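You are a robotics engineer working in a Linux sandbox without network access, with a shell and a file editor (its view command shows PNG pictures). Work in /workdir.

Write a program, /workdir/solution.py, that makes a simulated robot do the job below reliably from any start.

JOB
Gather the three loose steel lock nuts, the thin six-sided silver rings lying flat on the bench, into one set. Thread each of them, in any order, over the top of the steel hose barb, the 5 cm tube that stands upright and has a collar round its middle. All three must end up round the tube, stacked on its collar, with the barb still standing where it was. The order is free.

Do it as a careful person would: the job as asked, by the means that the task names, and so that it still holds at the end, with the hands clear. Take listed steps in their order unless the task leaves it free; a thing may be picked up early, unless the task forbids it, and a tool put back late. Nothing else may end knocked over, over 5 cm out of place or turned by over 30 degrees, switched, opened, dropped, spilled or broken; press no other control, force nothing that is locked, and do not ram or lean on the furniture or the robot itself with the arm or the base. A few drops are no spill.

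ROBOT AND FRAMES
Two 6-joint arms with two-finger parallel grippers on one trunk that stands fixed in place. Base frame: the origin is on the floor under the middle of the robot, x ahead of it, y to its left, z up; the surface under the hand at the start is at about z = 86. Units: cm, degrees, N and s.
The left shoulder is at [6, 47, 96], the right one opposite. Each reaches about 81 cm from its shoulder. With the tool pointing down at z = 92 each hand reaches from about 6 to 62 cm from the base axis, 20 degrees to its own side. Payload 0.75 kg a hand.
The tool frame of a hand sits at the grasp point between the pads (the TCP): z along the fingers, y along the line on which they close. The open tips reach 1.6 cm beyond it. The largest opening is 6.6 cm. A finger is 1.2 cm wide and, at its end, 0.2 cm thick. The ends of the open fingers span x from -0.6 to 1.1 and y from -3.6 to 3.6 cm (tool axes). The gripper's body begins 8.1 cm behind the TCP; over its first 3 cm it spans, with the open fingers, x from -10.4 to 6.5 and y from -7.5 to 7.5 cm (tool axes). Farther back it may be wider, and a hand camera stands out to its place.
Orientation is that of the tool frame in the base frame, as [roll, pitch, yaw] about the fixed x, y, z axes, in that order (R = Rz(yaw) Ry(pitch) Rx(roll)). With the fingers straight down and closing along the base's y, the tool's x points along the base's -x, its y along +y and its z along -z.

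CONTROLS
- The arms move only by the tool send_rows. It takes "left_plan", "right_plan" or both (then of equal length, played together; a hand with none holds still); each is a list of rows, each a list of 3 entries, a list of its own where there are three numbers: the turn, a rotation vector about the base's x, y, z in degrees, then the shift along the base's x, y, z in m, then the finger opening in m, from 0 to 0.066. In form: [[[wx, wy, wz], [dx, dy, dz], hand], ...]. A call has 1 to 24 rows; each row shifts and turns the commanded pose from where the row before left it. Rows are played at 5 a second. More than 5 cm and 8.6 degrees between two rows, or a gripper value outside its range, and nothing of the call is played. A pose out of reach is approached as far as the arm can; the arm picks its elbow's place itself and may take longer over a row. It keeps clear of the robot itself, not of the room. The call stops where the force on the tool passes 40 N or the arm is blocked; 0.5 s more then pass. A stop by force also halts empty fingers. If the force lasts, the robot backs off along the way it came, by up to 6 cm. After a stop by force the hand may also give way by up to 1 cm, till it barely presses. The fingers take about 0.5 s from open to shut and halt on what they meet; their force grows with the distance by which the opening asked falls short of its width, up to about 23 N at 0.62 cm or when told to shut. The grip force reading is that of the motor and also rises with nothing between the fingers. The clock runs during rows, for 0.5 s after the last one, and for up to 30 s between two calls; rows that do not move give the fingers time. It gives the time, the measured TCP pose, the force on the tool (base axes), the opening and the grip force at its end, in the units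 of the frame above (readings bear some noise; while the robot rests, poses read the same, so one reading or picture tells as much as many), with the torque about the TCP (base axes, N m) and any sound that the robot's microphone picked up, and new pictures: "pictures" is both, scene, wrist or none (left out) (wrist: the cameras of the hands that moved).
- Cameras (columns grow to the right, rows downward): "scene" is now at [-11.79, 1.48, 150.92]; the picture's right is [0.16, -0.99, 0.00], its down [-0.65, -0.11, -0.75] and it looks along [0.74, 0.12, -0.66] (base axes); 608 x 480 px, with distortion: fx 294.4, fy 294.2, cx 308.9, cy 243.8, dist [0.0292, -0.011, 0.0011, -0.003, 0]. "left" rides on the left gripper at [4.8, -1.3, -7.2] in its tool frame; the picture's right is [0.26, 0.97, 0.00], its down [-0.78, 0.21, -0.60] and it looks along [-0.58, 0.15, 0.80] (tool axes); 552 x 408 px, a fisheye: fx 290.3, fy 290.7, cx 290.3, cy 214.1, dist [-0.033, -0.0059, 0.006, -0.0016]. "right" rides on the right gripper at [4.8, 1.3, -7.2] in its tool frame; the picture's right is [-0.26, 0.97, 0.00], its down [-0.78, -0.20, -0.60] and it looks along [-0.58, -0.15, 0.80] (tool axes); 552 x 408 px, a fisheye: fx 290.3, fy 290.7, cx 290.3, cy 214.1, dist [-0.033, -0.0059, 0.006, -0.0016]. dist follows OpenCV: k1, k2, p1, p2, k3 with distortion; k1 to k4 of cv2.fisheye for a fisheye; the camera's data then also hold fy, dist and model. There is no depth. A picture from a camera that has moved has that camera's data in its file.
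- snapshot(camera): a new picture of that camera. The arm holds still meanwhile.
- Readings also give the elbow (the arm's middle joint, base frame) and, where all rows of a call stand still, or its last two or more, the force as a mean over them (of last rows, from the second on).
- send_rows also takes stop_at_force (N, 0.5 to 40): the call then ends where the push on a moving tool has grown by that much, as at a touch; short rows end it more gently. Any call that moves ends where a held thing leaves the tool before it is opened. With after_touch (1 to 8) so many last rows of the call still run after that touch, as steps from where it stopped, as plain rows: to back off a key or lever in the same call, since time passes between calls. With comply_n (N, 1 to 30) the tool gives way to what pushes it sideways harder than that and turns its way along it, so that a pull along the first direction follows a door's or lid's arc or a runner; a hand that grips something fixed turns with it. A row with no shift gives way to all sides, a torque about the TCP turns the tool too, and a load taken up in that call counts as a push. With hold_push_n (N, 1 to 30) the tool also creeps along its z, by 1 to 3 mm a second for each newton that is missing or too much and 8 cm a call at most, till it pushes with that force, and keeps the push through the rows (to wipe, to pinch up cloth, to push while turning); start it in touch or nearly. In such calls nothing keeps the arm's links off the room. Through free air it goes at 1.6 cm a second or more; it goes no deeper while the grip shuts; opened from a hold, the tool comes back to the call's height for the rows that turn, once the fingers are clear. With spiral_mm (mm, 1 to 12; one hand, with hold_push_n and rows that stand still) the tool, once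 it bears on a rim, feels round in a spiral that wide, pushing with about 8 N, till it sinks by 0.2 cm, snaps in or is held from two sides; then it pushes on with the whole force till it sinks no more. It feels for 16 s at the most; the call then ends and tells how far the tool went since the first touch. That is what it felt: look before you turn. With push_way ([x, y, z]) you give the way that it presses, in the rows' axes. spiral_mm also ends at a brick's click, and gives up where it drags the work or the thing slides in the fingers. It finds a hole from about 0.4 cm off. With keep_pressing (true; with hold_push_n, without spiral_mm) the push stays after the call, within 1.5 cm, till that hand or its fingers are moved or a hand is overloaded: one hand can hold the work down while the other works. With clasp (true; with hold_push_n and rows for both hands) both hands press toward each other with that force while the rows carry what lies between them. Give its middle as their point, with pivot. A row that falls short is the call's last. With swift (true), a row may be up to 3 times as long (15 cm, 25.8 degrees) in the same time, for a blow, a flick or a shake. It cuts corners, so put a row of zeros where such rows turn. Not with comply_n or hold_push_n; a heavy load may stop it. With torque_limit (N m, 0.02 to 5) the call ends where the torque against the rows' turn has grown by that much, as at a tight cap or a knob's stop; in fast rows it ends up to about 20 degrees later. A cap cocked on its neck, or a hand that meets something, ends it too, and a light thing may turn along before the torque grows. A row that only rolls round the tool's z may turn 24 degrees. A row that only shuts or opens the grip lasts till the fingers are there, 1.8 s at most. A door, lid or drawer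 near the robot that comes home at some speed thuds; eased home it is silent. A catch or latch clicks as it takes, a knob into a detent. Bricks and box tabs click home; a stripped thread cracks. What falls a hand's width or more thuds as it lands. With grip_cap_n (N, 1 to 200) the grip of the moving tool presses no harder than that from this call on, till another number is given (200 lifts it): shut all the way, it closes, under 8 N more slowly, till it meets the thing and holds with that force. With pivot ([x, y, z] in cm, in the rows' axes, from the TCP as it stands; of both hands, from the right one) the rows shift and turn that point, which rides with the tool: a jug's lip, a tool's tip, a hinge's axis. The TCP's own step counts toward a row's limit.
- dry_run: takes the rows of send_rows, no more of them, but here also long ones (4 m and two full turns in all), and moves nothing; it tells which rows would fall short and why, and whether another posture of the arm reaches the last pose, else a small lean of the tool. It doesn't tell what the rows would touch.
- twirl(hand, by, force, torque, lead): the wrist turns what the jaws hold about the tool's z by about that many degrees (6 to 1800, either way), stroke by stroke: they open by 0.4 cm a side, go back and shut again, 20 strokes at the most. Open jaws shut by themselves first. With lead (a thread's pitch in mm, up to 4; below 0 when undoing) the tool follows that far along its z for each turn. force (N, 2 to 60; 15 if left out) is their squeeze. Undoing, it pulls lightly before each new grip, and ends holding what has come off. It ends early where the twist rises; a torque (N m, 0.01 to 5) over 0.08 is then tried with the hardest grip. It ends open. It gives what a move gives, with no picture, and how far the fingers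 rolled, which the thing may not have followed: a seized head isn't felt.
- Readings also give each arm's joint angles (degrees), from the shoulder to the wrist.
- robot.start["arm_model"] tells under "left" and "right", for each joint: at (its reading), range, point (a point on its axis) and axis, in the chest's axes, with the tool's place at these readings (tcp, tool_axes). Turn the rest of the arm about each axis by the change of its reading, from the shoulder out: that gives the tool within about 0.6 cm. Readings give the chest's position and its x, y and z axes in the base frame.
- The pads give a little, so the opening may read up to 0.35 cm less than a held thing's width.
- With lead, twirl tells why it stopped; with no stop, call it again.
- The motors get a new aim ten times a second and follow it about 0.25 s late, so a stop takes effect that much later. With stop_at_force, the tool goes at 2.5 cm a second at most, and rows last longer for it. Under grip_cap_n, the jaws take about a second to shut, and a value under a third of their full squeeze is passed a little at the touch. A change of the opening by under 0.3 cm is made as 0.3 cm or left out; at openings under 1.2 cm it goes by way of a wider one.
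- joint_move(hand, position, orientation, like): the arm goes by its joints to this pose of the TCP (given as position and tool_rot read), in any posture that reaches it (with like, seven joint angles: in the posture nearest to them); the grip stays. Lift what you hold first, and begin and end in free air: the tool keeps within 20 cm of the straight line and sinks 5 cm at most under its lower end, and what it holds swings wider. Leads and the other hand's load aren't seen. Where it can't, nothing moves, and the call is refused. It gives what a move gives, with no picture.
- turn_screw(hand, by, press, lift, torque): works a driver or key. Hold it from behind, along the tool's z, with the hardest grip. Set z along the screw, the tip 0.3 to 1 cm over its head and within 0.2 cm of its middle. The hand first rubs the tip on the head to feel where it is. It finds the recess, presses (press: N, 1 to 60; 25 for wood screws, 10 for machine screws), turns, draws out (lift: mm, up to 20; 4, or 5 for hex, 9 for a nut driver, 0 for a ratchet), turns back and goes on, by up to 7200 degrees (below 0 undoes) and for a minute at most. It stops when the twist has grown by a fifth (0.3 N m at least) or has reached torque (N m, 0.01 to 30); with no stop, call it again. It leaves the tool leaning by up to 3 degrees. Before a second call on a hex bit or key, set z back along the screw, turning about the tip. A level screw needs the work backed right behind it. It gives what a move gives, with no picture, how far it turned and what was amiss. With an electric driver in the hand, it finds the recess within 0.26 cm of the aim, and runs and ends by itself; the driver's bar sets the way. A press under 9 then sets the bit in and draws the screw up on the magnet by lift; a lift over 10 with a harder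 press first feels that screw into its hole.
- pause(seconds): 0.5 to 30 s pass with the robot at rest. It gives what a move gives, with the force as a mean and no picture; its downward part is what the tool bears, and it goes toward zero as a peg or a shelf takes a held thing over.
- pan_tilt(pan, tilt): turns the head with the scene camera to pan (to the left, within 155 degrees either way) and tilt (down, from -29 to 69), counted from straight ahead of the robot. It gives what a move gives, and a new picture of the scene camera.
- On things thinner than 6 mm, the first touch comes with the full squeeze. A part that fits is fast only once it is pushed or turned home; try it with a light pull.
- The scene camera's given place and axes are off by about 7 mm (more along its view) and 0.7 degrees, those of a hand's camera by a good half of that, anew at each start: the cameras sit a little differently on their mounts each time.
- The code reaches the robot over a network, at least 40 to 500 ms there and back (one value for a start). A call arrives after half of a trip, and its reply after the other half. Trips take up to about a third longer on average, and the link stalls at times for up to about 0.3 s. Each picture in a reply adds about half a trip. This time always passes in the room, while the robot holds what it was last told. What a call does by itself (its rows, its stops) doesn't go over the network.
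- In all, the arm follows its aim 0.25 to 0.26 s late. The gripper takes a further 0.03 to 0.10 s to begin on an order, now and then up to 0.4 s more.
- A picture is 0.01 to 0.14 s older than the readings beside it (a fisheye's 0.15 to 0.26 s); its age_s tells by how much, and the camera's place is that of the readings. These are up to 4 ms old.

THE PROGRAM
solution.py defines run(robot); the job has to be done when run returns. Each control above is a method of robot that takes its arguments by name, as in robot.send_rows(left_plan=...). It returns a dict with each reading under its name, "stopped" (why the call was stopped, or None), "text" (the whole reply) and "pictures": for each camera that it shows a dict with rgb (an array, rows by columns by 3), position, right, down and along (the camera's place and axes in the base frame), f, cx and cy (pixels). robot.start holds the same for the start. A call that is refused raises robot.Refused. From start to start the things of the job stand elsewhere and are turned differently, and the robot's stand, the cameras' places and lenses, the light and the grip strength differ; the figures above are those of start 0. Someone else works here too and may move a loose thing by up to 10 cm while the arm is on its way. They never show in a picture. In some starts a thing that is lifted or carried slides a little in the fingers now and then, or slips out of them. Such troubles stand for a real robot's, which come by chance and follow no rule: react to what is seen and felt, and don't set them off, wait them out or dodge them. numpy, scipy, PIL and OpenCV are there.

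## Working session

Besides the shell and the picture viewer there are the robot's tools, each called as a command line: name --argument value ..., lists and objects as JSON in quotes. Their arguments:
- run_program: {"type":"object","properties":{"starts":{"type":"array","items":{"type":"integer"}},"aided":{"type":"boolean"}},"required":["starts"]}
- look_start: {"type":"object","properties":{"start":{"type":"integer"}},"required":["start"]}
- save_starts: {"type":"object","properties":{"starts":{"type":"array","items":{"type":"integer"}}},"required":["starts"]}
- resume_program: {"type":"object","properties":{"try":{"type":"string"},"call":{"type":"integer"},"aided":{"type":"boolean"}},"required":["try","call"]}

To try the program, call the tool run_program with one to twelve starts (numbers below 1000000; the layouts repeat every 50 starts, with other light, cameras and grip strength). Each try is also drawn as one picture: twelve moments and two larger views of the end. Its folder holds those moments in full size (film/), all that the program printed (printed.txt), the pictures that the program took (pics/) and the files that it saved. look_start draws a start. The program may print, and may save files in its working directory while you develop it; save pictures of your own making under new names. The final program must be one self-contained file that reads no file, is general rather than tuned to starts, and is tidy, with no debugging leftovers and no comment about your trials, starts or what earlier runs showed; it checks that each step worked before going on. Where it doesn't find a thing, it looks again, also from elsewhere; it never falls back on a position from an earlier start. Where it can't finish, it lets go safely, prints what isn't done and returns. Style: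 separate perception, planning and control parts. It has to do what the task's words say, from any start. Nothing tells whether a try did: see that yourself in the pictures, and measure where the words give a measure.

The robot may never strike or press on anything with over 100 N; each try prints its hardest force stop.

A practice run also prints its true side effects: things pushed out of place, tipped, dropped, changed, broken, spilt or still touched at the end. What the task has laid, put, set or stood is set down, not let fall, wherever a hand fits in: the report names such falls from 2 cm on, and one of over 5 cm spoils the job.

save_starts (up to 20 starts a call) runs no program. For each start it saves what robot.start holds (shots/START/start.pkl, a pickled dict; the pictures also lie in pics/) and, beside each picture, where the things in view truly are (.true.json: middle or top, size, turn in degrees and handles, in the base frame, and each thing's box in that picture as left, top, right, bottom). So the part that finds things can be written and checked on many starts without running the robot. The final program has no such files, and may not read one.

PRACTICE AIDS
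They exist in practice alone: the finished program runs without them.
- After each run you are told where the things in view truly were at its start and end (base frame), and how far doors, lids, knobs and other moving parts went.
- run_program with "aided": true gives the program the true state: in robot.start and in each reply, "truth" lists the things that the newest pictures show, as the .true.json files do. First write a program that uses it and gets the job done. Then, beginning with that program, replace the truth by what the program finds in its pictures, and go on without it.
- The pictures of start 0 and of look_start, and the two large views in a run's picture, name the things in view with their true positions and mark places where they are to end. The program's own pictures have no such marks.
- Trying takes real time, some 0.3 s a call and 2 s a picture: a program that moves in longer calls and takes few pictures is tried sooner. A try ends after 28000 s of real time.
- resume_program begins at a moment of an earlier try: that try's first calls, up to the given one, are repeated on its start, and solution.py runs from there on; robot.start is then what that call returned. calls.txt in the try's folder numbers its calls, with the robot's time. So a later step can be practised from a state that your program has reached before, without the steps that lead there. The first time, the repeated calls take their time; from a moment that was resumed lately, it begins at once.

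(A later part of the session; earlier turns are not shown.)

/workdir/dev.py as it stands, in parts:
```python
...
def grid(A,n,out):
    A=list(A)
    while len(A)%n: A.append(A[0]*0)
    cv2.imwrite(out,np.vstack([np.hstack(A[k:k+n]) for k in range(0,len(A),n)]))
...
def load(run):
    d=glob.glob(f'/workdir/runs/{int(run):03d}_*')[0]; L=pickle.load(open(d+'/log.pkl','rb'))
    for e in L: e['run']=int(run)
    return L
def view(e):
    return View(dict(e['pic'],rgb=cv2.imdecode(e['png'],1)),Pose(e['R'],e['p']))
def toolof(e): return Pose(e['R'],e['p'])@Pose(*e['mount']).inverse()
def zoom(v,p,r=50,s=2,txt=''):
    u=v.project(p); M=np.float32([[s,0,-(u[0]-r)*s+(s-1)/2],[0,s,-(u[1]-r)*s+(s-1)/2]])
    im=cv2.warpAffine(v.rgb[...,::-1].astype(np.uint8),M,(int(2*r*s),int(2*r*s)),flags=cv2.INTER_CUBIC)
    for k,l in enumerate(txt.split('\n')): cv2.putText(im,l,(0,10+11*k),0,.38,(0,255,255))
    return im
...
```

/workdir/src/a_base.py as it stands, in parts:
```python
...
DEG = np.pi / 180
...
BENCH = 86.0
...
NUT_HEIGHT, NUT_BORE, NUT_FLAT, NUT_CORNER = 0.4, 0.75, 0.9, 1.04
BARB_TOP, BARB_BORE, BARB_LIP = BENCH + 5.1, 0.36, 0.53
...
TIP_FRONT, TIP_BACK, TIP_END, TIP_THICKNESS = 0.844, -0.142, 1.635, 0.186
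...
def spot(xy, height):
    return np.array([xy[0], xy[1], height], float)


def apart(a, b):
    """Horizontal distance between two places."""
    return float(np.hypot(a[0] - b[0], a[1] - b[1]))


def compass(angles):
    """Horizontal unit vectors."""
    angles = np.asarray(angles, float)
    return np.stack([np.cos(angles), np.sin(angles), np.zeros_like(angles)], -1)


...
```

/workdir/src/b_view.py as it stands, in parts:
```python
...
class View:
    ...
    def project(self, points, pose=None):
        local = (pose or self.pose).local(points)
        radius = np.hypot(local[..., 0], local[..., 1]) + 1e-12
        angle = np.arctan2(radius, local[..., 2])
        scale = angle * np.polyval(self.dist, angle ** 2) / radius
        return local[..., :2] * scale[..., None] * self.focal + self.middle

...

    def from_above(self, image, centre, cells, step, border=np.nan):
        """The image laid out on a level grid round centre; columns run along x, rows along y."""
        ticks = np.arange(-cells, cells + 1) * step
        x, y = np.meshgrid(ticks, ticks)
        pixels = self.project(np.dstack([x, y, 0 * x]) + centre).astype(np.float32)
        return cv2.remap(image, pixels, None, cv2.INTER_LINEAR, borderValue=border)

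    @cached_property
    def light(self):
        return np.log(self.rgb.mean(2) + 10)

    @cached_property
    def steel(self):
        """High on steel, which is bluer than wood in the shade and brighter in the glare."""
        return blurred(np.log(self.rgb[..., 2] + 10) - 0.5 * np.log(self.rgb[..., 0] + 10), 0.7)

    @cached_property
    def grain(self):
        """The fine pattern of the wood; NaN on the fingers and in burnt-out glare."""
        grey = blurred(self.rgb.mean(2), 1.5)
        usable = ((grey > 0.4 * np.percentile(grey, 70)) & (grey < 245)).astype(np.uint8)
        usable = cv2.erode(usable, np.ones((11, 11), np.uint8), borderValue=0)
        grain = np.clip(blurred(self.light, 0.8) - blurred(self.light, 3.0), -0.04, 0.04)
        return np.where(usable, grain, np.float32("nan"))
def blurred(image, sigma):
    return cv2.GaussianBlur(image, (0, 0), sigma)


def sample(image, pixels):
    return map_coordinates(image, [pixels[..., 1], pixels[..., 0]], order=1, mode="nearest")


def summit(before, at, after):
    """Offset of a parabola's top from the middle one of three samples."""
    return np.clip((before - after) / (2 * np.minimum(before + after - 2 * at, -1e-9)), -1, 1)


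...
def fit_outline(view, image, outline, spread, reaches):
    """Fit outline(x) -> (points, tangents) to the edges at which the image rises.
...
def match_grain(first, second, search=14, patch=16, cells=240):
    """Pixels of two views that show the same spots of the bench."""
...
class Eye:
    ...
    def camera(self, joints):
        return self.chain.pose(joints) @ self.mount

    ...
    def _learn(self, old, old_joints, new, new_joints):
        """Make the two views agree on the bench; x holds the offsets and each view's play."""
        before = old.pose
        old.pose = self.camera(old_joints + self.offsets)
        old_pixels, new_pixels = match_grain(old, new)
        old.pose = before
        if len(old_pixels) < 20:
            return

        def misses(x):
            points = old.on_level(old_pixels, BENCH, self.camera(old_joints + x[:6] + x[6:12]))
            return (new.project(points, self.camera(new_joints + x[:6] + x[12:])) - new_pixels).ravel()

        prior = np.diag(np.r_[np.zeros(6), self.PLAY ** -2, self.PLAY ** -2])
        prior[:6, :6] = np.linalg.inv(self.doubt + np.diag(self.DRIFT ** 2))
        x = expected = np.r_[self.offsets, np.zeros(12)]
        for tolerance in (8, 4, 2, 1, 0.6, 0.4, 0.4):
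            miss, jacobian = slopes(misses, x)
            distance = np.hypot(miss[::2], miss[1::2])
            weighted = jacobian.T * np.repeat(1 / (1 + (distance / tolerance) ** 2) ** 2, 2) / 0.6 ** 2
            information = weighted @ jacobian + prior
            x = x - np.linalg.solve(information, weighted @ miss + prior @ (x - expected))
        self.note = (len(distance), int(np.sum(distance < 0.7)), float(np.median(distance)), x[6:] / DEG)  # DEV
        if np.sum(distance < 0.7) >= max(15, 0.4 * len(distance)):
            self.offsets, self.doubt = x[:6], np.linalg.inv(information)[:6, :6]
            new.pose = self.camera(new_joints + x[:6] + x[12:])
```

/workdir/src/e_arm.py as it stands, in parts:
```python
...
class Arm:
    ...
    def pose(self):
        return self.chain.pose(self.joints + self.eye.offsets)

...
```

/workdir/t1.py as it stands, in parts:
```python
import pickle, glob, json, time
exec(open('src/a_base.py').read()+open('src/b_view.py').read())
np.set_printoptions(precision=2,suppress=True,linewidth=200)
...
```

run_program --starts '[6]' --aided true

```text
start 6: the program ran to its end; ended at 165 s after 145 calls; force stops 0; side effects: none; picture: runs/010_start6/film.png
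truly, at the start (base frame, cm): steel lock nut middle [32.1, -2.2, 86.2], turned -119.0 degrees; steel hose barb middle [34.3, 6.4, 88.6], turned -27.0 degrees; steel lock nut middle [28.0, -6.4, 86.2], turned -150.0 degrees; steel lock nut middle [23.1, 10.2, 86.2], turned 82.0 degrees; parts scale tare button middle [48.9, 31.0, 87.9], slid to -0.0 (shut 0.0, open 0.2); bronze bush middle [53.3, 1.0, 86.5], turned -90.0 degrees; brass fork contact middle [57.5, 6.8, 86.6], turned -166.0 degrees; blue plastic cradle middle [54.4, -1.6, 86.4], turned -113.0 degrees; nickel pipe union middle [58.8, 4.6, 86.7], turned 173.0 degrees; white plastic roller middle [57.4, 0.3, 86.5], turned -68.0 degrees; threaded brass nipple middle [57.1, -2.7, 86.9], turned 178.0 degrees; threaded nickel sleeve middle [60.3, 0.2, 86.7], turned -174.0 degrees; knurled brass screw middle [63.5, 5.8, 86.5], turned -168.0 degrees; brass nozzle middle [60.6, -3.4, 86.7], turned -171.0 degrees; brass nozzle middle [54.8, -24.1, 87.1], turned 164.0 degrees; green tray for passed parts middle [52.5, -27.5, 87.1], turned -90.0 degrees
truly, at the end (base frame, cm): steel lock nut middle [32.1, -2.2, 86.2], turned -119.0 degrees; steel hose barb middle [34.3, 6.4, 88.6], turned -27.0 degrees; steel lock nut middle [28.0, -6.4, 86.2], turned -150.0 degrees; steel lock nut middle [23.1, 10.2, 86.2], turned 82.0 degrees; bronze bush middle [53.3, 1.0, 86.5], turned -90.0 degrees; blue plastic cradle middle [54.4, -1.6, 86.4], turned -113.0 degrees; white flanged bearing middle [55.9, 2.9, 86.4], turned -90.0 degrees; white plastic roller middle [57.4, 0.3, 86.5], turned -68.0 degrees; threaded brass nipple middle [57.1, -2.7, 86.9], turned 178.0 degrees; brass fork contact middle [57.5, 6.8, 86.6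], turned -166.0 degrees; nickel pipe union middle [58.8, 4.6, 86.7], turned 173.0 degrees; threaded nickel sleeve middle [60.3, 0.2, 86.7], turned -174.0 degrees; brass nozzle middle [60.6, -3.4, 86.7], turned -171.0 degrees; knurled brass screw middle [63.5, 5.8, 86.5], turned -168.0 degrees; steel cam spindle middle [64.5, 2.3, 87.5], turned 35.0 degrees; parts scale tare button middle [48.9, 31.0, 87.9], slid to -0.0 (shut 0.0, open 0.2)
truly, parts that move: parts scale tare button slides from 0 (shut) to 2 (open) mm: -0 at the start, -0 to -0 on the way, -0 at the end
8  0.33  0.15 -0.07] [ 0.06 -3.01 -0.47 -0.22 -0.07  0.05] [ 0.27  3.36  0.63  0.34 -1.1   0.04] [ -1.06  -0.76 -18.04]
 144.0 down [-0.04  1.89 -0.01  0.31  0.12  0.02] [ 0.04 -2.52 -0.38 -0.2  -0.04 -0.05] [ 0.68  3.09  0.5   0.43 -1.15  0.03] [ -0.95  -0.23 -17.53]
 145.4 down [-0.02  1.83  0.03  0.18  0.24  0.2 ] [ 0.01 -1.97 -0.42 -0.07 -0.16 -0.22] [-0.11  3.26  3.31  0.29  1.27 -0.03] [ -1.03  -0.77 -17.23]
 146.8 down [-0.01  1.84 -0.05  0.19  0.31  0.18] [ 0.01 -1.48 -0.34 -0.08 -0.22 -0.21] [-0.45  1.83  2.62  0.38  1.23  0.06] [ -1.03  -0.67 -16.93]
 148.2 down [-0.04  1.84 -0.09  0.45  0.4  -0.43] [ 0.03 -0.98 -0.3  -0.33 -0.32  0.4 ] [-0.71  1.28  3.21  0.09  2.12 -0.02] [ -1.59  -0.66 -17.05]
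 149.6 down [-0.02  1.81  0.03  0.37  0.12 -0.35] [ 0.02 -0.44 -0.41 -0.25 -0.03  0.33] [-0.16 -1.34 -0.23 -0.12  0.45 -0.05] [ -1.36  -0.12 -17.03]
 151.1 down [-0.05  2.16  0.14  0.69 -0.09 -0.42] [ 0.05 -0.29 -0.52 -0.58  0.18  0.4 ] [-0.83  0.89  4.2   0.2   2.99  0.01] [ -2.06   0.26 -21.38]
 152.5 down [-0.05  2.73  0.16  0.5   0.07 -0.1 ] [ 0.05 -0.36 -0.55 -0.39  0.02  0.07] [-1.02  2.19  6.16  0.47  4.09  0.04] [ -1.9   -0.93 -27.43]
 153.9 up [-0.02  2.02 -0.32  0.3   0.73  0.  ] [ 0.01 -3.15 -0.07 -0.18 -0.64 -0.03] [ 0.31  1.99 -1.91  0.1  -2.24  0.07] [ -1.28  -1.04 -17.56]
 155.3 down [-0.06  1.92 -0.23  0.3   0.2  -0.3 ] [ 0.06 -2.55 -0.16 -0.18 -0.11  0.28] [ 0.51  1.68 -1.03  0.03 -1.64 -0.02] [ -0.43   0.19 -16.51]
 156.7 down [-0.06  1.87 -0.19  0.51  0.17 -0.31] [ 0.06 -2.01 -0.2  -0.39 -0.08  0.29] [ 0.07  1.91 -0.22  0.   -1.16 -0.  ] [ -1.07   0.41 -16.53]
 158.1 down [-0.05  1.91 -0.25  0.42  0.27 -0.26] [ 0.04 -1.55 -0.14 -0.3  -0.18  0.24] [ 0.57 -1.   -2.66 -0.01 -1.75  0.05] [ -0.96   0.29 -16.53]
 159.5 down [-0.02  1.93 -0.25  0.46  0.62 -0.26] [ 0.02 -1.07 -0.14 -0.34 -0.53  0.23] [-0.33  1.43  3.23  0.17  2.01 -0.06] [ -1.7   -0.7  -17.16]
 160.9 down [-0.    1.91 -0.17  0.37  0.49 -0.19] [ 0.   -0.55 -0.22 -0.25 -0.4   0.16] [ 0.56 -1.24 -0.02  0.12  0.69 -0.01] [ -1.58  -0.59 -17.25]
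 162.3 down [-0.04  2.04 -0.15  0.37  0.19 -0.18] [ 0.04 -0.17 -0.24 -0.26 -0.1   0.16] [ 0.52 -3.05 -2.21 -0.11 -0.4  -0.01] [ -0.97   0.05 -18.34]
 163.7 down [-0.06  2.67 -0.13  0.4   0.4  -0.14] [ 0.05 -0.3  -0.26 -0.28 -0.31  0.12] [-0.2  -1.56  0.85 -0.1   1.54 -0.04] [ -1.37  -1.04 -25.22]
 165.1 up [-0.04  2.08 -0.41  0.42  0.78 -0.18] [ 0.04 -3.21  0.02 -0.31 -0.69  0.15] [ 0.14  3.82  0.94  0.38 -1.01  0.04] [ -1.31  -0.94 -17.87]
```

```bash
cd /workdir; cat runs/010_start6/printed.txt | cut -c1-170 | awk 'NR<50 || NR>118'; awk 'NR>=50 && NR<=118' runs/010_start6/printed.txt | cut -c1-90
```

```text
   8.4 l run        tip [ 27.06  36.04 102.59] miss [0.08 0.05 0.52] q [0.18 1.07 0.06 0.13 0.4  0.15] w 6.60 [5.4, -9.1, 5.9]
  15.8 r run        tip [38.02  3.07 97.08] miss [0.04 0.08 0.02] q [-0.   -0.13  0.23  0.01  0.02  0.13] w 6.60 [-7.0, -15.1, -0.4]
  16.9 r run        tip [38.01  3.06 95.2 ] miss [0.03 0.07 0.13] q [-0.09  0.11 -0.06  0.32  0.24 -0.2 ] w 6.60 [1.3, 3.6, 6.7]
  16.9 start [0. 0. 0. 0. 0. 0.] [ 0.11 -0.24 -0.21 -0.07 -0.15  0.2 ] [ 0.37 -3.52 -2.93 -0.19 -0.79  0.03] [-0.06  0.49  2.29]
  17.9 ease [-0.01  0.04 -0.04  0.2   0.11 -0.01] [ 0.01 -1.18 -0.35 -0.08 -0.02 -0.01] [ 0.68 -1.47 -2.79 -0.28 -1.6  -0.08] [-0.61  0.48  1.77]
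  19.1 wait [ 0.01  0.06 -0.04  0.19  0.1   0.01] [-0.01 -1.19 -0.35 -0.08 -0.02 -0.03] [ 0.55 -1.47 -2.39 -0.27 -1.25 -0.07] [-0.71  0.58  1.67]
  20.3 wait [0.   0.04 0.02 0.18 0.06 0.02] [-0.   -1.18 -0.41 -0.07  0.03 -0.05] [ 1.16 -1.25 -2.13 -0.02 -1.14 -0.02] [-0.71  0.48  1.47]
  21.5 wait [-0.    0.02  0.07  0.18  0.02  0.02] [ 0.   -1.16 -0.46 -0.07  0.06 -0.05] [ 0.65 -0.63 -1.57 -0.08 -0.92 -0.03] [-0.71  0.38  1.37]
  22.7 wait [-0.    0.03  0.08  0.18  0.01  0.03] [ 0.   -1.16 -0.47 -0.06  0.08 -0.06] [ 0.62 -0.83 -1.66 -0.15 -0.94 -0.08] [-0.71  0.38  1.27]
  23.9 wait [ 0.01  0.02  0.12  0.17 -0.01  0.05] [-0.01 -1.15 -0.51 -0.06  0.1  -0.08] [ 0.44 -0.76 -1.72 -0.2  -1.03 -0.07] [-0.81  0.38  1.17]
  24.9 j4 [ 0.   -0.    0.15  0.17 -0.03  0.05] [-0.   -1.13 -0.54 -0.06  0.22 -0.08] [ 0.08 -0.5  -1.31 -0.24 -0.79 -0.05] [-0.81  0.28  1.17]
  25.9 j4 [ 0.01 -0.07  0.23  0.16 -0.04  0.06] [-0.01 -1.06 -0.62 -0.05  0.32 -0.09] [ 0.34 -0.69 -1.21 -0.13 -0.62 -0.05] [-1.01  0.08  1.37]
  26.9 j4 [-0.02 -0.03 -0.    0.3   0.47 -0.17] [ 0.02 -1.1  -0.39 -0.19 -0.08  0.15] [-0.3   0.98  1.87  0.04  1.06 -0.03] [-1.26 -0.79  1.73]
  27.9 j4 [-0.02 -0.01 -0.05  0.3   0.5  -0.18] [ 0.01 -1.12 -0.34 -0.19 -0.01  0.15] [-0.34  1.01  1.62  0.02  0.86 -0.02] [-1.26 -0.69  1.83]
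  28.9 j4 [-0.02 -0.01 -0.05  0.3   0.5  -0.18] [ 0.01 -1.12 -0.34 -0.19  0.09  0.15] [ 0.19  0.29 -0.11  0.02 -0.22  0.01] [-1.26 -0.69  1.83]
  29.9 j4 [-0.02 -0.01 -0.05  0.3   0.5  -0.18] [ 0.01 -1.12 -0.34 -0.19  0.19  0.15] [ 0.05  0.02  0.27  0.01  0.23 -0.  ] [-1.26 -0.69  1.83]
  30.9 j4 [-0.03 -0.02 -0.02  0.31  0.47 -0.18] [ 0.03 -1.11 -0.37 -0.19  0.32  0.16] [ 0.81 -2.25 -4.02 -0.32 -2.31 -0.05] [-1.16 -0.79  1.73]
  31.9 j4 [-0.03 -0.04  0.01  0.4   0.8  -0.32] [ 0.03 -1.09 -0.4  -0.28  0.09  0.29] [-0.68  0.89  1.82 -0.03  1.02 -0.  ] [-1.81 -1.87  1.29]
  32.9 j4 [-0.02 -0.02 -0.03  0.36  0.85 -0.2 ] [ 0.02 -1.11 -0.36 -0.24  0.14  0.18] [ 0.59 -1.72 -2.93 -0.25 -1.75 -0.01] [-1.8  -1.88  1.29]
  33.9 j4 [-0.03 -0.06  0.07  0.35  0.78 -0.19] [ 0.03 -1.08 -0.46 -0.23  0.31  0.17] [ 0.74 -0.86 -2.19 -0.11 -1.5  -0.03] [-1.8  -2.08  1.09]
  34.8 j4 [-0.05 -0.02 -0.    0.44  0.88 -0.27] [ 0.05 -1.11 -0.38 -0.32  0.1   0.24] [ 1.03 -1.32 -2.11 -0.05 -1.25 -0.05] [-1.82 -2.19  0.98]
  35.8 j4 [-0.05 -0.02 -0.    0.44  0.88 -0.27] [ 0.05 -1.11 -0.38 -0.32  0.    0.24] [-0.53  1.83  2.02  0.05  0.75  0.01] [-1.82 -2.19  0.98]
  36.8 j4 [-0.06 -0.01 -0.04  0.45  0.91 -0.28] [ 0.06 -1.12 -0.35 -0.33 -0.12  0.26] [-0.13  0.89  1.36  0.05  0.6  -0.02] [-1.72 -2.19  1.08]
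  37.8 j4 [-0.06 -0.08  0.09  0.36  0.78 -0.22] [ 0.06 -1.05 -0.48 -0.25 -0.09  0.2 ] [-0.18 -0.25 -0.22  0.01  0.12  0.01] [-1.6  -2.28  1.19]
  38.8 j4 [-0.05 -0.06  0.05  0.36  0.79 -0.22] [ 0.05 -1.07 -0.44 -0.25 -0.2   0.2 ] [-0.21 -0.14 -0.15  0.03  0.09  0.03] [-1.6  -2.18  1.19]
  39.8 j4 [-0.05 -0.04  0.    0.37  0.82 -0.23] [ 0.05 -1.09 -0.39 -0.25 -0.34  0.2 ] [-1.1   2.26  4.29  0.28  2.72  0.02] [-1.6  -2.08  1.29]
  40.8 j4 [-0.02 -0.07  0.01  0.28  0.77 -0.17] [ 0.02 -1.07 -0.4  -0.17 -0.38  0.14] [-1.09  1.45  3.52  0.21  2.37  0.02] [-1.58 -1.87  1.61]
  41.8 j4 [-0.02 -0.04 -0.07  0.29  0.82 -0.19] [ 0.02 -1.09 -0.32 -0.18 -0.53  0.16] [-1.17  1.63  3.55  0.16  2.34  0.03] [-1.48 -1.77  1.81]
  42.8 j4 [-0.02 -0.01  0.02  0.29  0.03  0.11] [ 0.02 -1.12 -0.41 -0.18  0.16 -0.14] [ 0.46 -1.06 -1.99 -0.02 -1.1   0.04] [-0.83  0.61  1.97]
  43.8 j4 [-0.02 -0.01  0.03  0.29  0.02  0.12] [ 0.02 -1.12 -0.42 -0.18  0.07 -0.14] [-0.02 -1.35 -1.76 -0.19 -0.83  0.  ] [-0.83  0.61  1.87]
  44.8 j4 [-0.02 -0.03  0.07  0.29 -0.    0.12] [ 0.02 -1.1  -0.46 -0.18 -0.01 -0.14] [ 0.23 -0.87 -1.5  -0.04 -0.79  0.01] [-0.83  0.51  1.87]
  45.8 j4 [-0.02 -0.03  0.07  0.29 -0.    0.12] [ 0.02 -1.1  -0.46 -0.18 -0.11 -0.14] [-0.54  0.49  2.06  0.14  1.53  0.04] [-0.83  0.51  1.87]
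  46.8 j4 [-0.02 -0.01  0.02  0.29  0.03  0.11] [ 0.02 -1.12 -0.41 -0.18 -0.24 -0.14] [-0.55  1.11  2.03  0.13  1.25  0.02] [-0.83  0.61  1.97]
  47.8 j4 [-0.02  0.01 -0.06  0.32 -0.19 -0.09] [ 0.01 -1.15 -0.33 -0.2  -0.12  0.07] [-0.37 -0.23  0.02 -0.06  0.2   0.03] [-0.51  1.68  2.5 ]
  48.8 j4 [-0.02  0.01 -0.06  0.32 -0.19 -0.09] [ 0.01 -1.15 -0.33 -0.2  -0.22  0.07] [-0.34 -0.05  0.13 -0.08  0.2   0.02] [-0.51  1.68  2.5 ]
  49.8 j4 [ 0.01  0.   -0.02  0.11 -0.33  0.13] [-0.01 -1.14 -0.37  0.   -0.18 -0.15] [-0.31 -1.32 -1.62 -0.21 -0.58  0.05] [-0.06  1.89  2.72]
  50.8 j4 [ 0.02 -0.    0.01  0.1  -0.35  0.15] [-0.02 -1.13 -0.4   0.01 -0.26 -0.17] [-0.01 -1.38 -1.55 -0.03 -0.52  0.08] [-0.16  1.89  2.62]
  51.8 j4 [ 0.02 -0.    0.01  0.1  -0.35  0.15] [-0.02 -1.13 -0.4   0.01 -0.36 -0.17] [-0.71  0.76  1.59  0.07  1.05  0.06] [-0.16  1.89  2.62]
  52.8 j4 [ 0.02  0.02 -0.04  0.11 -0.32  0.14] [-0.03 -1.15 -0.35  0.01 -0.29 -0.17] [-0.33  0.52  1.27  0.15  0.84  0.02] [-0.16  1.99  2.72]
  53.8 j4 [ 0.02  0.01 -0.05  0.11 -0.31  0.13] [-0.03 -1.15 -0.33  0.01 -0.21 -0.16] [-0.23  0.26  0.83  0.15  0.69  0.04] [-0.16  1.99  2.82]
  54.8 j4 [ 0.03  0.04 -0.08  0.11 -0.31  0.14] [-0.03 -1.17 -0.31  0.01 -0.11 -0.17] [ 0.4  -1.86 -2.98 -0.19 -1.5   0.01] [-0.16  2.09  2.72]
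  55.8 j4 [ 0.02  0.02 -0.03  0.1  -0.34  0.15] [-0.03 -1.15 -0.36  0.01  0.03 -0.17] [ 0.08 -1.95 -2.93 -0.26 -1.46  0.01] [-0.16  1.99  2.62]
  56.8 j4 [ 0.01  0.    0.04  0.14 -0.42  0.04] [-0.01 -1.14 -0.43 -0.03  0.21 -0.06] [ 0.4  -1.75 -2.49 -0.12 -1.2   0.03] [-0.16  2.    2.42]
  57.8 j4 [-0.   -0.01 -0.01  0.21 -0.   -0.02] [ 0.   -1.12 -0.37 -0.1  -0.11 -0.  ] [-0.31  0.59  1.2  -0.04  0.73 -0.03] [-0.6   0.82  2.28]
  58.7 j4 [-0.   -0.01 -0.03  0.22  0.01 -0.03] [ 0.   -1.12 -0.36 -0.1  -0.02  0.  ] [ 0.1   0.35  0.97  0.04  0.61 -0.05] [-0.6   0.82  2.38]
  59.7 j4 [-0.01 -0.   -0.05  0.22  0.02 -0.04] [ 0.01 -1.13 -0.34 -0.11  0.07  0.02] [ 0.54 -0.07 -0.12  0.08 -0.09  0.  ] [-0.5   0.82  2.38]
  60.7 j3 [-0.   -0.01 -0.01  0.21 -0.   -0.02] [ 0.   -1.12 -0.37  0.    0.09 -0.  ] [ 0.21 -1.23 -2.1  -0.23 -1.23 -0.04] [-0.6   0.82  2.28]
  61.7 j3 [-0.   -0.01 -0.    0.21 -0.02 -0.02] [ 0.   -1.13 -0.39  0.11  0.11 -0.01] [-0.38 -0.97 -1.72 -0.34 -0.99 -0.01] [-0.6   0.82  2.18]
  62.7 j3 [ 0.    0.01 -0.01  0.33  0.02  0.02] [-0.01 -1.14 -0.38  0.09  0.07 -0.05] [ 0.8  -1.49 -2.68 -0.2  -1.54 -0.05] [-1.03  0.92  1.97]
 132.9 down [-0.05  0.05  0.2   0.14 -0.11  0.31] [ 0.04 -0.68 -0.59 -0.02  0.2  -0.34] [-0.56  0.36  2.08 -0.05  1.55 -0.07] [-0.31  0.07  0.47]
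 134.3 down [-0.04  0.09  0.1   0.21  0.03 -0.09] [ 0.04 -0.22 -0.49 -0.09  0.06  0.06] [ 0.08 -3.1  -2.94 -0.37 -0.99  0.  ] [-0.53  0.05  0.46]
 135.7 down [-0.07  0.69  0.15  0.21  0.12 -0.12] [ 0.07 -0.33 -0.54 -0.09 -0.03  0.1 ] [-1.28  0.7   4.39  0.18  3.29  0.01] [-0.51 -0.72 -6.22]
 137.1 down [-0.08  1.    0.19  0.39  0.01  0.06] [ 0.08 -0.14 -0.58 -0.28  0.08 -0.08] [-0.46 -1.45  0.53 -0.25  1.14 -0.04] [-0.98 -0.35 -9.66]
 138.5 down [-0.05  1.5   0.24  0.07  0.05  0.2 ] [ 0.04 -0.13 -0.63  0.04  0.04 -0.22] [-0.65 -0.23  2.4   0.17  2.21  0.05] [ -0.58  -1.11 -14.89]
 139.8 down [-0.06  1.97  0.19  0.21  0.02  0.05] [ 0.05 -0.11 -0.58 -0.09  0.07 -0.08] [-0.47 -1.74 -0.14 -0.19  0.83  0.02] [ -0.85  -0.88 -19.54]
 141.2 down [-0.03  2.73 -0.16  0.3   0.44 -0.06] [ 0.02 -0.37 -0.23 -0.18 -0.35  0.03] [-0.64 -0.47  2.54  0.    2.35 -0.02] [ -1.35  -1.07 -25.62]
 142.6 up [-0.06  1.87  0.08  0.33  0.15 -0.07] [ 0.06 -3.01 -0.47 -0.22 -0.07  0.05] [ 0.27  3.36  0.63  0.34 -1.1   0.04] [ -1.06  -0.76 -18.04]
 144.0 down [-0.04  1.89 -0.01  0.31  0.12  0.02] [ 0.04 -2.52 -0.38 -0.2  -0.04 -0.05] [ 0.68  3.09  0.5   0.43 -1.15  0.03] [ -0.95  -0.23 -17.53]
 145.4 down [-0.02  1.83  0.03  0.18  0.24  0.2 ] [ 0.01 -1.97 -0.42 -0.07 -0.16 -0.22] [-0.11  3.26  3.31  0.29  1.27 -0.03] [ -1.03  -0.77 -17.23]
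 146.8 down [-0.01  1.84 -0.05  0.19  0.31  0.18] [ 0.01 -1.48 -0.34 -0.08 -0.22 -0.21] [-0.45  1.83  2.62  0.38  1.23  0.06] [ -1.03  -0.67 -16.93]
 148.2 down [-0.04  1.84 -0.09  0.45  0.4  -0.43] [ 0.03 -0.98 -0.3  -0.33 -0.32  0.4 ] [-0.71  1.28  3.21  0.09  2.12 -0.02] [ -1.59  -0.66 -17.05]
 149.6 down [-0.02  1.81  0.03  0.37  0.12 -0.35] [ 0.02 -0.44 -0.41 -0.25 -0.03  0.33] [-0.16 -1.34 -0.23 -0.12  0.45 -0.05] [ -1.36  -0.12 -17.03]
 151.1 down [-0.05  2.16  0.14  0.69 -0.09 -0.42] [ 0.05 -0.29 -0.52 -0.58  0.18  0.4 ] [-0.83  0.89  4.2   0.2   2.99  0.01] [ -2.06   0.26 -21.38]
 152.5 down [-0.05  2.73  0.16  0.5   0.07 -0.1 ] [ 0.05 -0.36 -0.55 -0.39  0.02  0.07] [-1.02  2.19  6.16  0.47  4.09  0.04] [ -1.9   -0.93 -27.43]
 153.9 up [-0.02  2.02 -0.32  0.3   0.73  0.  ] [ 0.01 -3.15 -0.07 -0.18 -0.64 -0.03] [ 0.31  1.99 -1.91  0.1  -2.24  0.07] [ -1.28  -1.04 -17.56]
 155.3 down [-0.06  1.92 -0.23  0.3   0.2  -0.3 ] [ 0.06 -2.55 -0.16 -0.18 -0.11  0.28] [ 0.51  1.68 -1.03  0.03 -1.64 -0.02] [ -0.43   0.19 -16.51]
 156.7 down [-0.06  1.87 -0.19  0.51  0.17 -0.31] [ 0.06 -2.01 -0.2  -0.39 -0.08  0.29] [ 0.07  1.91 -0.22  0.   -1.16 -0.  ] [ -1.07   0.41 -16.53]
 158.1 down [-0.05  1.91 -0.25  0.42  0.27 -0.26] [ 0.04 -1.55 -0.14 -0.3  -0.18  0.24] [ 0.57 -1.   -2.66 -0.01 -1.75  0.05] [ -0.96   0.29 -16.53]
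 159.5 down [-0.02  1.93 -0.25  0.46  0.62 -0.26] [ 0.02 -1.07 -0.14 -0.34 -0.53  0.23] [-0.33  1.43  3.23  0.17  2.01 -0.06] [ -1.7   -0.7  -17.16]
 160.9 down [-0.    1.91 -0.17  0.37  0.49 -0.19] [ 0.   -0.55 -0.22 -0.25 -0.4   0.16] [ 0.56 -1.24 -0.02  0.12  0.69 -0.01] [ -1.58  -0.59 -17.25]
 162.3 down [-0.04  2.04 -0.15  0.37  0.19 -0.18] [ 0.04 -0.17 -0.24 -0.26 -0.1   0.16] [ 0.52 -3.05 -2.21 -0.11 -0.4  -0.01] [ -0.97   0.05 -18.34]
 163.7 down [-0.06  2.67 -0.13  0.4   0.4  -0.14] [ 0.05 -0.3  -0.26 -0.28 -0.31  0.12] [-0.2  -1.56  0.85 -0.1   1.54 -0.04] [ -1.37  -1.04 -25.22]
 165.1 up [-0.04  2.08 -0.41  0.42  0.78 -0.18] [ 0.04 -3.21  0.02 -0.31 -0.69  0.15] [ 0.14  3.82  0.94  0.38 -1.01  0.04] [ -1.31  -0.94 -17.87]
  63.7 j3 [-0.01  0.03 -0.05  0.41  0.1  -0.03] [ 0.01 -1.17 -0.33  0.1  -0.02  0.01] [ 0.
  64.7 j3 [-0.01 -0.03  0.12  0.55  0.01 -0.07] [ 0.01 -1.11 -0.51  0.06  0.08  0.04] [ 0.
  65.7 j3 [-0.01 -0.04  0.18  0.55 -0.04 -0.06] [ 0.01 -1.09 -0.57  0.17  0.13  0.03] [ 0.
  66.7 j3 [-0.02 -0.07  0.24  0.75 -0.1  -0.07] [ 0.02 -1.07 -0.62  0.06  0.18  0.04] [ 0.
  67.7 j3 [-0.02 -0.07  0.24  0.75 -0.1  -0.07] [ 0.02 -1.07 -0.62  0.16  0.18  0.04] [ 0.
  68.7 j3 [ 0.01 -0.04  0.18  0.86 -0.02 -0.01] [-0.02 -1.09 -0.56  0.15  0.1  -0.02] [ 0.
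  69.7 j3 [-0.02  0.05  0.07  1.16  0.03 -0.08] [ 0.01 -1.19 -0.46 -0.04  0.06  0.06] [-0.
  70.7 j3 [-0.02  0.03  0.11  1.16  0.02 -0.08] [ 0.02 -1.17 -0.5  -0.14  0.07  0.06] [ 0.
  71.7 j3 [-0.02  0.03  0.11  1.16  0.02 -0.08] [ 0.02 -1.17 -0.5  -0.24  0.07  0.06] [ 0.
  72.7 j3 [-0.02  0.03  0.11  1.16  0.02 -0.08] [ 0.02 -1.17 -0.5  -0.34  0.07  0.06] [-0.
  73.7 j3 [-0.05 -0.03  0.16  1.08  0.22 -0.08] [ 0.05 -1.11 -0.55 -0.36 -0.13  0.05] [-0.
  74.7 j3 [-0.03 -0.07  0.24  0.99  0.12 -0.  ] [ 0.03 -1.07 -0.63 -0.37 -0.03 -0.02] [0.4
  75.7 j3 [-0.03 -0.04  0.17  0.99  0.15 -0.02] [ 0.03 -1.1  -0.56 -0.48 -0.07 -0.01] [ 0.
  76.7 j3 [-0.04 -0.02  0.16  1.    0.14 -0.03] [ 0.04 -1.11 -0.55 -0.58 -0.05  0.  ] [ 0.
  77.7 j3 [-0.01 -0.02  0.12  0.29  0.2   0.06] [ 0.01 -1.12 -0.51  0.02 -0.11 -0.08] [-0.
  78.7 j3 [-0.01 -0.02  0.12  0.29  0.2   0.06] [ 0.01 -1.12 -0.51 -0.08 -0.11 -0.08] [ 0.
  79.7 j3 [-0.   -0.    0.07  0.3   0.23  0.05] [ 0.   -1.13 -0.46 -0.18 -0.14 -0.08] [ 0.
  80.7 j3 [-0.05 -0.04  0.13  0.39  0.12 -0.03] [ 0.04 -1.1  -0.52 -0.38 -0.04 -0.  ] [0.1
  81.7 j3 [-0.03 -0.01  0.08  0.32  0.08  0.02] [ 0.03 -1.12 -0.47 -0.4   0.01 -0.04] [ 0.
  82.7 j3 [-0.04 -0.03  0.12  0.32  0.06  0.02] [ 0.03 -1.1  -0.51 -0.5   0.03 -0.04] [-0.
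  83.7 j3 [-0.04 -0.    0.04  0.18  0.35 -0.02] [ 0.03 -1.13 -0.43 -0.47 -0.27 -0.  ] [-0.
  84.6 j3 [-0.05  0.02 -0.2   0.23  0.41 -0.11] [ 0.05 -1.15 -0.19 -0.62 -0.33  0.09] [-0.
  85.6 j3 [-0.03 -0.04 -0.09 -0.59  0.34  0.13] [ 0.02 -1.09 -0.29  0.11 -0.25 -0.16] [-1.
  86.6 j3 [-0.02 -0.02 -0.14 -0.59  0.37  0.13] [ 0.02 -1.11 -0.24  0.   -0.28 -0.15] [-0.
  87.6 j3 [-0.01 -0.01 -0.19 -0.58  0.4   0.12] [ 0.01 -1.13 -0.19 -0.1  -0.31 -0.15] [-1.
  88.6 j3 [-0.01 -0.01 -0.21 -0.58  0.42  0.12] [ 0.01 -1.13 -0.18 -0.   -0.33 -0.14] [-0.
  89.6 j3 [-0.01  0.01 -0.25 -0.58  0.43  0.12] [ 0.01 -1.15 -0.14  0.1  -0.35 -0.14] [-0.
  90.6 j3 [-0.   -0.01 -0.26 -0.37  0.44  0.1 ] [ 0.   -1.12 -0.13 -0.01 -0.35 -0.13] [ 0.
  91.6 j3 [-0.   -0.01 -0.24 -0.37  0.43  0.11] [ 0.   -1.13 -0.15  0.09 -0.34 -0.13] [-0.
  92.6 j3 [-0.   -0.01 -0.23 -0.38  0.41  0.11] [ 0.   -1.13 -0.16  0.19 -0.32 -0.14] [ 0.
  93.6 j3 [ 0.01  0.01 -0.23 -0.38  0.4   0.13] [-0.01 -1.14 -0.16  0.3  -0.32 -0.16] [-0.
  94.6 j3 [ 0.01  0.02 -0.24 -0.22  0.41  0.23] [-0.01 -1.15 -0.15  0.23 -0.32 -0.25] [ 0.
  95.6 j3 [-0.01 -0.   -0.17 -0.18  0.32  0.12] [ 0.01 -1.13 -0.22  0.29 -0.24 -0.15] [ 0.
  96.6 j0 [ 0.   -0.01 -0.08  0.06  0.05  0.04] [ 0.04 -1.13 -0.31  0.06  0.04 -0.06] [ 0.
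  97.6 j0 [ 0.01 -0.01 -0.02  0.05 -0.    0.07] [ 0.07 -1.12 -0.37  0.07  0.09 -0.1 ] [ 0.
  98.6 j0 [-0.    0.02 -0.06  0.13  0.08  0.01] [ 0.12 -1.15 -0.33 -0.01  0.01 -0.04] [-0.
  99.6 j0 [ 0.01  0.03 -0.08  0.12  0.09  0.03] [ 0.15 -1.16 -0.31 -0.01 -0.   -0.05] [-0.
 100.6 j0 [ 0.02  0.02 -0.05  0.12  0.07  0.05] [ 0.18 -1.15 -0.34 -0.    0.02 -0.07] [-0.
 101.5 j0 [ 0.03  0.01 -0.03  0.11  0.07  0.06] [ 0.21 -1.14 -0.36  0.    0.02 -0.09] [-0.
 102.5 j0 [ 0.07  0.05 -0.07  0.05  0.12  0.02] [ 0.21 -1.18 -0.31  0.06 -0.03 -0.05] [-0.
 103.5 j0 [ 0.11  0.02 -0.03  0.12  0.05  0.04] [ 0.2  -1.15 -0.36 -0.    0.04 -0.07] [-1.
 104.5 j0 [ 0.13  0.03 -0.05  0.11  0.06  0.06] [ 0.23 -1.16 -0.34  0.    0.03 -0.08] [ 0.
 105.5 j0 [ 0.21 -0.01  0.04  0.11  0.01  0.05] [ 0.19 -1.12 -0.43  0.    0.08 -0.08] [-0.
 106.5 j0 [ 0.21  0.01 -0.01  0.12  0.04  0.05] [ 0.14 -1.14 -0.38  0.    0.05 -0.07] [-0.
 107.5 j0 [ 0.22  0.03 -0.04  0.12  0.06  0.05] [ 0.1  -1.16 -0.35 -0.    0.03 -0.07] [-0.
 108.5 j0 [ 0.23  0.02 -0.02  0.11  0.05  0.06] [ 0.05 -1.15 -0.37  0.    0.03 -0.09] [ 0.
 109.5 j0 [ 0.23 -0.01  0.06  0.1   0.    0.09] [ 0.   -1.13 -0.45  0.02  0.09 -0.11] [ 0.
 110.5 j0 [ 0.27  0.04 -0.01  0.    0.09  0.16] [-0.07 -1.18 -0.38  0.11 -0.01 -0.18] [-0.
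 111.5 j0 [0.26 0.02 0.03 0.   0.08 0.15] [-0.1  -1.16 -0.42  0.11  0.01 -0.18] [ 0.34 -0.
 112.5 j0 [0.25 0.04 0.02 0.01 0.06 0.15] [-0.13 -1.17 -0.41  0.11  0.02 -0.17] [ 0.12 -0.
 113.5 j0 [0.21 0.03 0.06 0.02 0.03 0.11] [-0.13 -1.16 -0.44  0.1   0.06 -0.14] [ 0.91 -2.
 114.5 j0 [ 0.22  0.07 -0.02  0.02  0.06  0.11] [-0.18 -1.2  -0.37  0.1   0.03 -0.14] [ 1.
 115.5 j0 [ 0.15  0.11 -0.09  0.13  0.15 -0.02] [-0.15 -1.24 -0.3  -0.01 -0.06 -0.01] [ 0.
 116.5 j0 [ 0.14  0.09 -0.04  0.13  0.12 -0.01] [-0.18 -1.22 -0.35 -0.01 -0.03 -0.01] [ 0.
 117.5 j0 [ 0.09  0.03  0.14  0.13 -0.01 -0.03] [-0.17 -1.16 -0.53 -0.01  0.1   0.  ] [ 0.
 118.5 j0 [-0.07  0.02  0.15  0.14 -0.03 -0.26] [-0.05 -1.16 -0.54 -0.03  0.12  0.23] [ 0.
 119.5 j0 [-0.07  0.02  0.15  0.14 -0.03 -0.26] [-0.09 -1.16 -0.54 -0.03  0.12  0.23] [ 0.
 120.5 j0 [-0.07  0.02  0.15  0.19  0.08 -0.02] [-0.13 -1.15 -0.54 -0.07  0.01 -0.01] [-0.
 121.5 j0 [-0.08  0.04  0.07  0.2   0.13 -0.05] [-0.16 -1.18 -0.46 -0.08 -0.04  0.02] [-0.
 122.5 j0 [-0.12 -0.    0.1   0.3   0.06 -0.13] [-0.16 -1.13 -0.49 -0.19  0.03  0.11] [-0.
 123.5 j0 [-0.2   0.02  0.06  0.26  0.11 -0.01] [-0.13 -1.16 -0.45 -0.14 -0.02 -0.02] [-0.
 124.5 j0 [-0.21  0.03  0.01  0.27  0.15 -0.03] [-0.08 -1.16 -0.4  -0.15 -0.06  0.01] [-0.
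 125.5 j0 [-0.21  0.03 -0.    0.27  0.17 -0.04] [-0.04 -1.16 -0.39 -0.15 -0.08  0.01] [-0.
 126.5 j0 [-0.22  0.04 -0.02  0.27  0.17 -0.05] [ 0.01 -1.17 -0.37 -0.16 -0.08  0.03] [-0.
 127.5 j0 [-0.22 -0.    0.03  0.32  0.12  0.01] [ 0.06 -1.13 -0.42 -0.21 -0.04 -0.04] [-0.
 128.5 j0 [-0.22 -0.01 -0.03  0.33  0.19 -0.01] [ 0.1  -1.12 -0.36 -0.22 -0.1  -0.01] [-0.
 129.5 j0 [-0.21 -0.01 -0.06  0.33  0.22 -0.  ] [ 0.13 -1.13 -0.33 -0.22 -0.13 -0.02] [-0.
 130.5 j0 [-0.19  0.01 -0.11  0.29  0.28  0.11] [ 0.15 -1.15 -0.28 -0.18 -0.19 -0.13] [-0.
 131.5 j0 [-0.12  0.07  0.14  0.26 -0.17  0.18] [ 0.12 -1.2  -0.53 -0.15  0.26 -0.2 ] [ 0.
```

```bash
cd /workdir; python - <<'E'
s=open('src/b_view.py').read()
s=s.replace('''    @cached_property
    def steel(self):
        """High on steel, which is bluer than wood in the shade and brighter in the glare."""
        return blurred(np.log(self.rgb[..., 2] + 10) - 0.5 * np.log(self.rgb[..., 0] + 10), 0.7)
''','''    @cached_property
    def blueness(self):
        return blurred(np.log((self.rgb[..., 2] + 10) / (self.rgb[..., 0] + 10)), 0.7)

    @cached_property
    def steel(self):
        """High on steel, which is bluer than wood in the shade and brighter in the glare."""
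        return 0.75 * self.blueness + 0.5 * blurred(self.light, 0.7)
''')
s=s.replace('''            new.pose = self.camera(new_joints + x[:6] + x[12:])
''','''            new.pose = self.camera(new_joints + self.offsets)
''').replace('''        before = old.pose
        old.pose = self.camera(old_joints + self.offsets)
        old_pixels, new_pixels = match_grain(old, new)
        old.pose = before
''','''        old_pixels, new_pixels = match_grain(old, new)
''')
s=s.replace('''def sample(image, pixels):
    return map_coordinates(image, [pixels[..., 1], pixels[..., 0]], order=1, mode="nearest")
''','''def sample(image, pixels):
    return map_coordinates(image, [pixels[..., 1], pixels[..., 0]], order=1, mode="nearest")
''')
open('src/b_view.py','w').write(s)
E
cat > src/c_find.py <<'E'
def ring_response(plan, step, ring, others):
    """How much brighter than at the other radii a level picture is on a ring round each cell."""
    def around(way, radius):
        shift = np.c_[np.eye(2), -way[:2] * radius / step]
        return cv2.warpAffine(plan, shift, plan.shape, borderValue=np.nan)

    rises = [around(way, ring) - np.max([around(way, radius) for radius in others], axis=0)
             for way in compass(np.arange(20) * np.pi / 10)]
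    return np.sort(np.nan_to_num(rises), axis=0)[1:15].mean(0)


def find_rings(view, image, centre, extent, ring, others, least):
    """Places and scores of the rings on the level of centre within extent of it, best first."""
    step = (view.pose.t[2] - centre[2]) / view.focal[0]
    cells = int((extent + max(ring, *others)) / step) + 2
    response = ring_response(view.from_above(image, centre, cells, step), step, ring, others)
    size = 2 * int(1.2 / step) + 1
    tops = (response >= cv2.dilate(response, np.ones((size, size), np.uint8))) & (response > least)
    found = []
    for row, column in np.argwhere(tops[1:-1, 1:-1]) + 1:
        fine = summit(*response[row, column - 1:column + 2]), summit(*response[row - 1:row + 2, column])
        place = centre + spot((np.array([column, row]) + fine - cells) * step, 0)
        if apart(place, centre) < extent:
            found.append((place, float(response[row, column])))
    return sorted(found, key=lambda entry: -entry[1])


def find_nuts(view, near, extent, height=BENCH + 0.3, least=0.05):
    return find_rings(view, view.steel, spot(near, height), extent, 0.85, (0.4, 1.3), least)


def find_bores(view, near, extent, least=0.25):
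    """Dark round spots at the height of the barb's top."""
    return find_rings(view, blurred(view.light, 0.7), spot(near, BARB_TOP), extent, 0.52, (0.15,), least)


def circle(centre, ahead, aside, angles):
    """Points and tangents of an ellipse; ahead and aside are its half axes."""
    cos, sin = np.cos(angles)[:, None], np.sin(angles)[:, None]
    return centre + cos * ahead + sin * aside, cos * aside - sin * ahead


AROUND = np.arange(48) * np.pi / 24


def fit_bore(view, top):
    """The middle of the barb's top from the edge of its bore, and the fit's share."""
    def outline(x):
        radius = BARB_BORE + x[2]
        return circle(top + spot(x, 0), radius * compass(0.0), radius * compass(np.pi / 2), AROUND)

    x, share = fit_outline(view, blurred(view.light, 0.7), outline, (0.15, 0.15, 0.02), (3, 2, 1.5))
    return top + spot(x, 0), share


def fit_hole(view, middle, ahead, aside):
    """The hole of a held nut over bare wood: its middle, its length along ahead, the fit's share."""
    inside = view.project(np.vstack([circle(middle, r * ahead, r * aside, AROUND)[0] for r in (0.1, 0.3)]))
    light = blurred(view.light, 0.7)
    unlike = np.hypot(view.blueness - np.median(sample(view.blueness, inside)),
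                      0.4 * (light - np.median(sample(light, inside))))

    def rim(shift, radius):
        points = circle(middle + shift * ahead, radius * ahead, radius * aside, AROUND)[0]
        return np.sqrt(sample(unlike, view.project(points))).mean()

    shift = max(np.arange(-0.6, 0.61, 0.03), key=lambda s: rim(s, 0.8) - rim(s, 0.6))

    def centre(x):
        return middle + (shift + x[0]) * ahead + x[1] * aside

    def outline(x):
        radius = NUT_BORE + x[2]
        return circle(centre(x), (radius + x[3]) * ahead, radius * aside, AROUND)

    x, share = fit_outline(view, unlike, outline, (0.2, 0.04, 0.03, 0.1), (4, 2.5, 2))
    return centre(x), x[2], x[3], share


E
cat > t3.py <<'E'
from dev import *
T=[]
LEAN=27*DEG
ahead=np.array([np.cos(LEAN),0,np.sin(LEAN)]); up=np.array([np.sin(LEAN),0,-np.cos(LEAN)]); seat=np.array([TIP_BACK,0,TIP_END])+.15*ahead+.2*up
def draw(im,v,p,P,r=50,s=2):
    u0=v.project(p)
    for u in v.project(P): cv2.circle(im,tuple(np.round((u-u0+r)*s+(s-1)/2).astype(int)),0,(0,255,0),-1)
for run,ks in[(8,[6,14,22,30]),(9,[10,11,12,13,14,15,24,25,26,27,28,29,37,38,39,40,41,42,43])]:
    L=load(run)
    for k in ks:
        e=L[k]; v=view(e); t=toolof(e); a=t.R@ahead; b=np.cross(t.R@up,a)
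        c,dr,dl,sh=fit_hole(v,t.place(seat),a,b); d=c-t.place(seat)
        im=zoom(v,t.place(seat),50,2,f'{k} {d@a*10:.2f} {d@b*10:.2f}\n{dr*10:.2f} {dl*10:.2f} {sh:.2f}')
        draw(im,v,t.place(seat),circle(c,(.75+dr+dl)*a,(.75+dr)*b,AROUND)[0]); T.append(im)
L=load(9)
for k,e in enumerate(L):
    v=view(e); p=np.array([35.,5.88,BARB_TOP]) if e['side']=='right' else np.array([34.3,6.4,BARB_TOP]); u=v.project(p)
    if not(20<u[0]<530 and 20<u[1]<390) or apart(p,v.pose.t)>v.pose.t[2]-p[2]: continue
    B=find_bores(v,p,2.5,.05)
    if B:
        c,sh=fit_bore(v,B[0][0]); im=zoom(v,p,50,2,f'{k} {(B[0][0]-p)[:2]*10} {B[0][1]:.2f} {B[1][1] if len(B)>1 else 0:.2f}\n{(c-p)[:2]*10} {sh:.2f}'); draw(im,v,p,circle(c,.36*compass(0),.36*compass(np.pi/2),AROUND[::2])[0]); T.append(im)
grid(T,9,'v/a.png')
E
python t3.py
```

```text
(no output)
```

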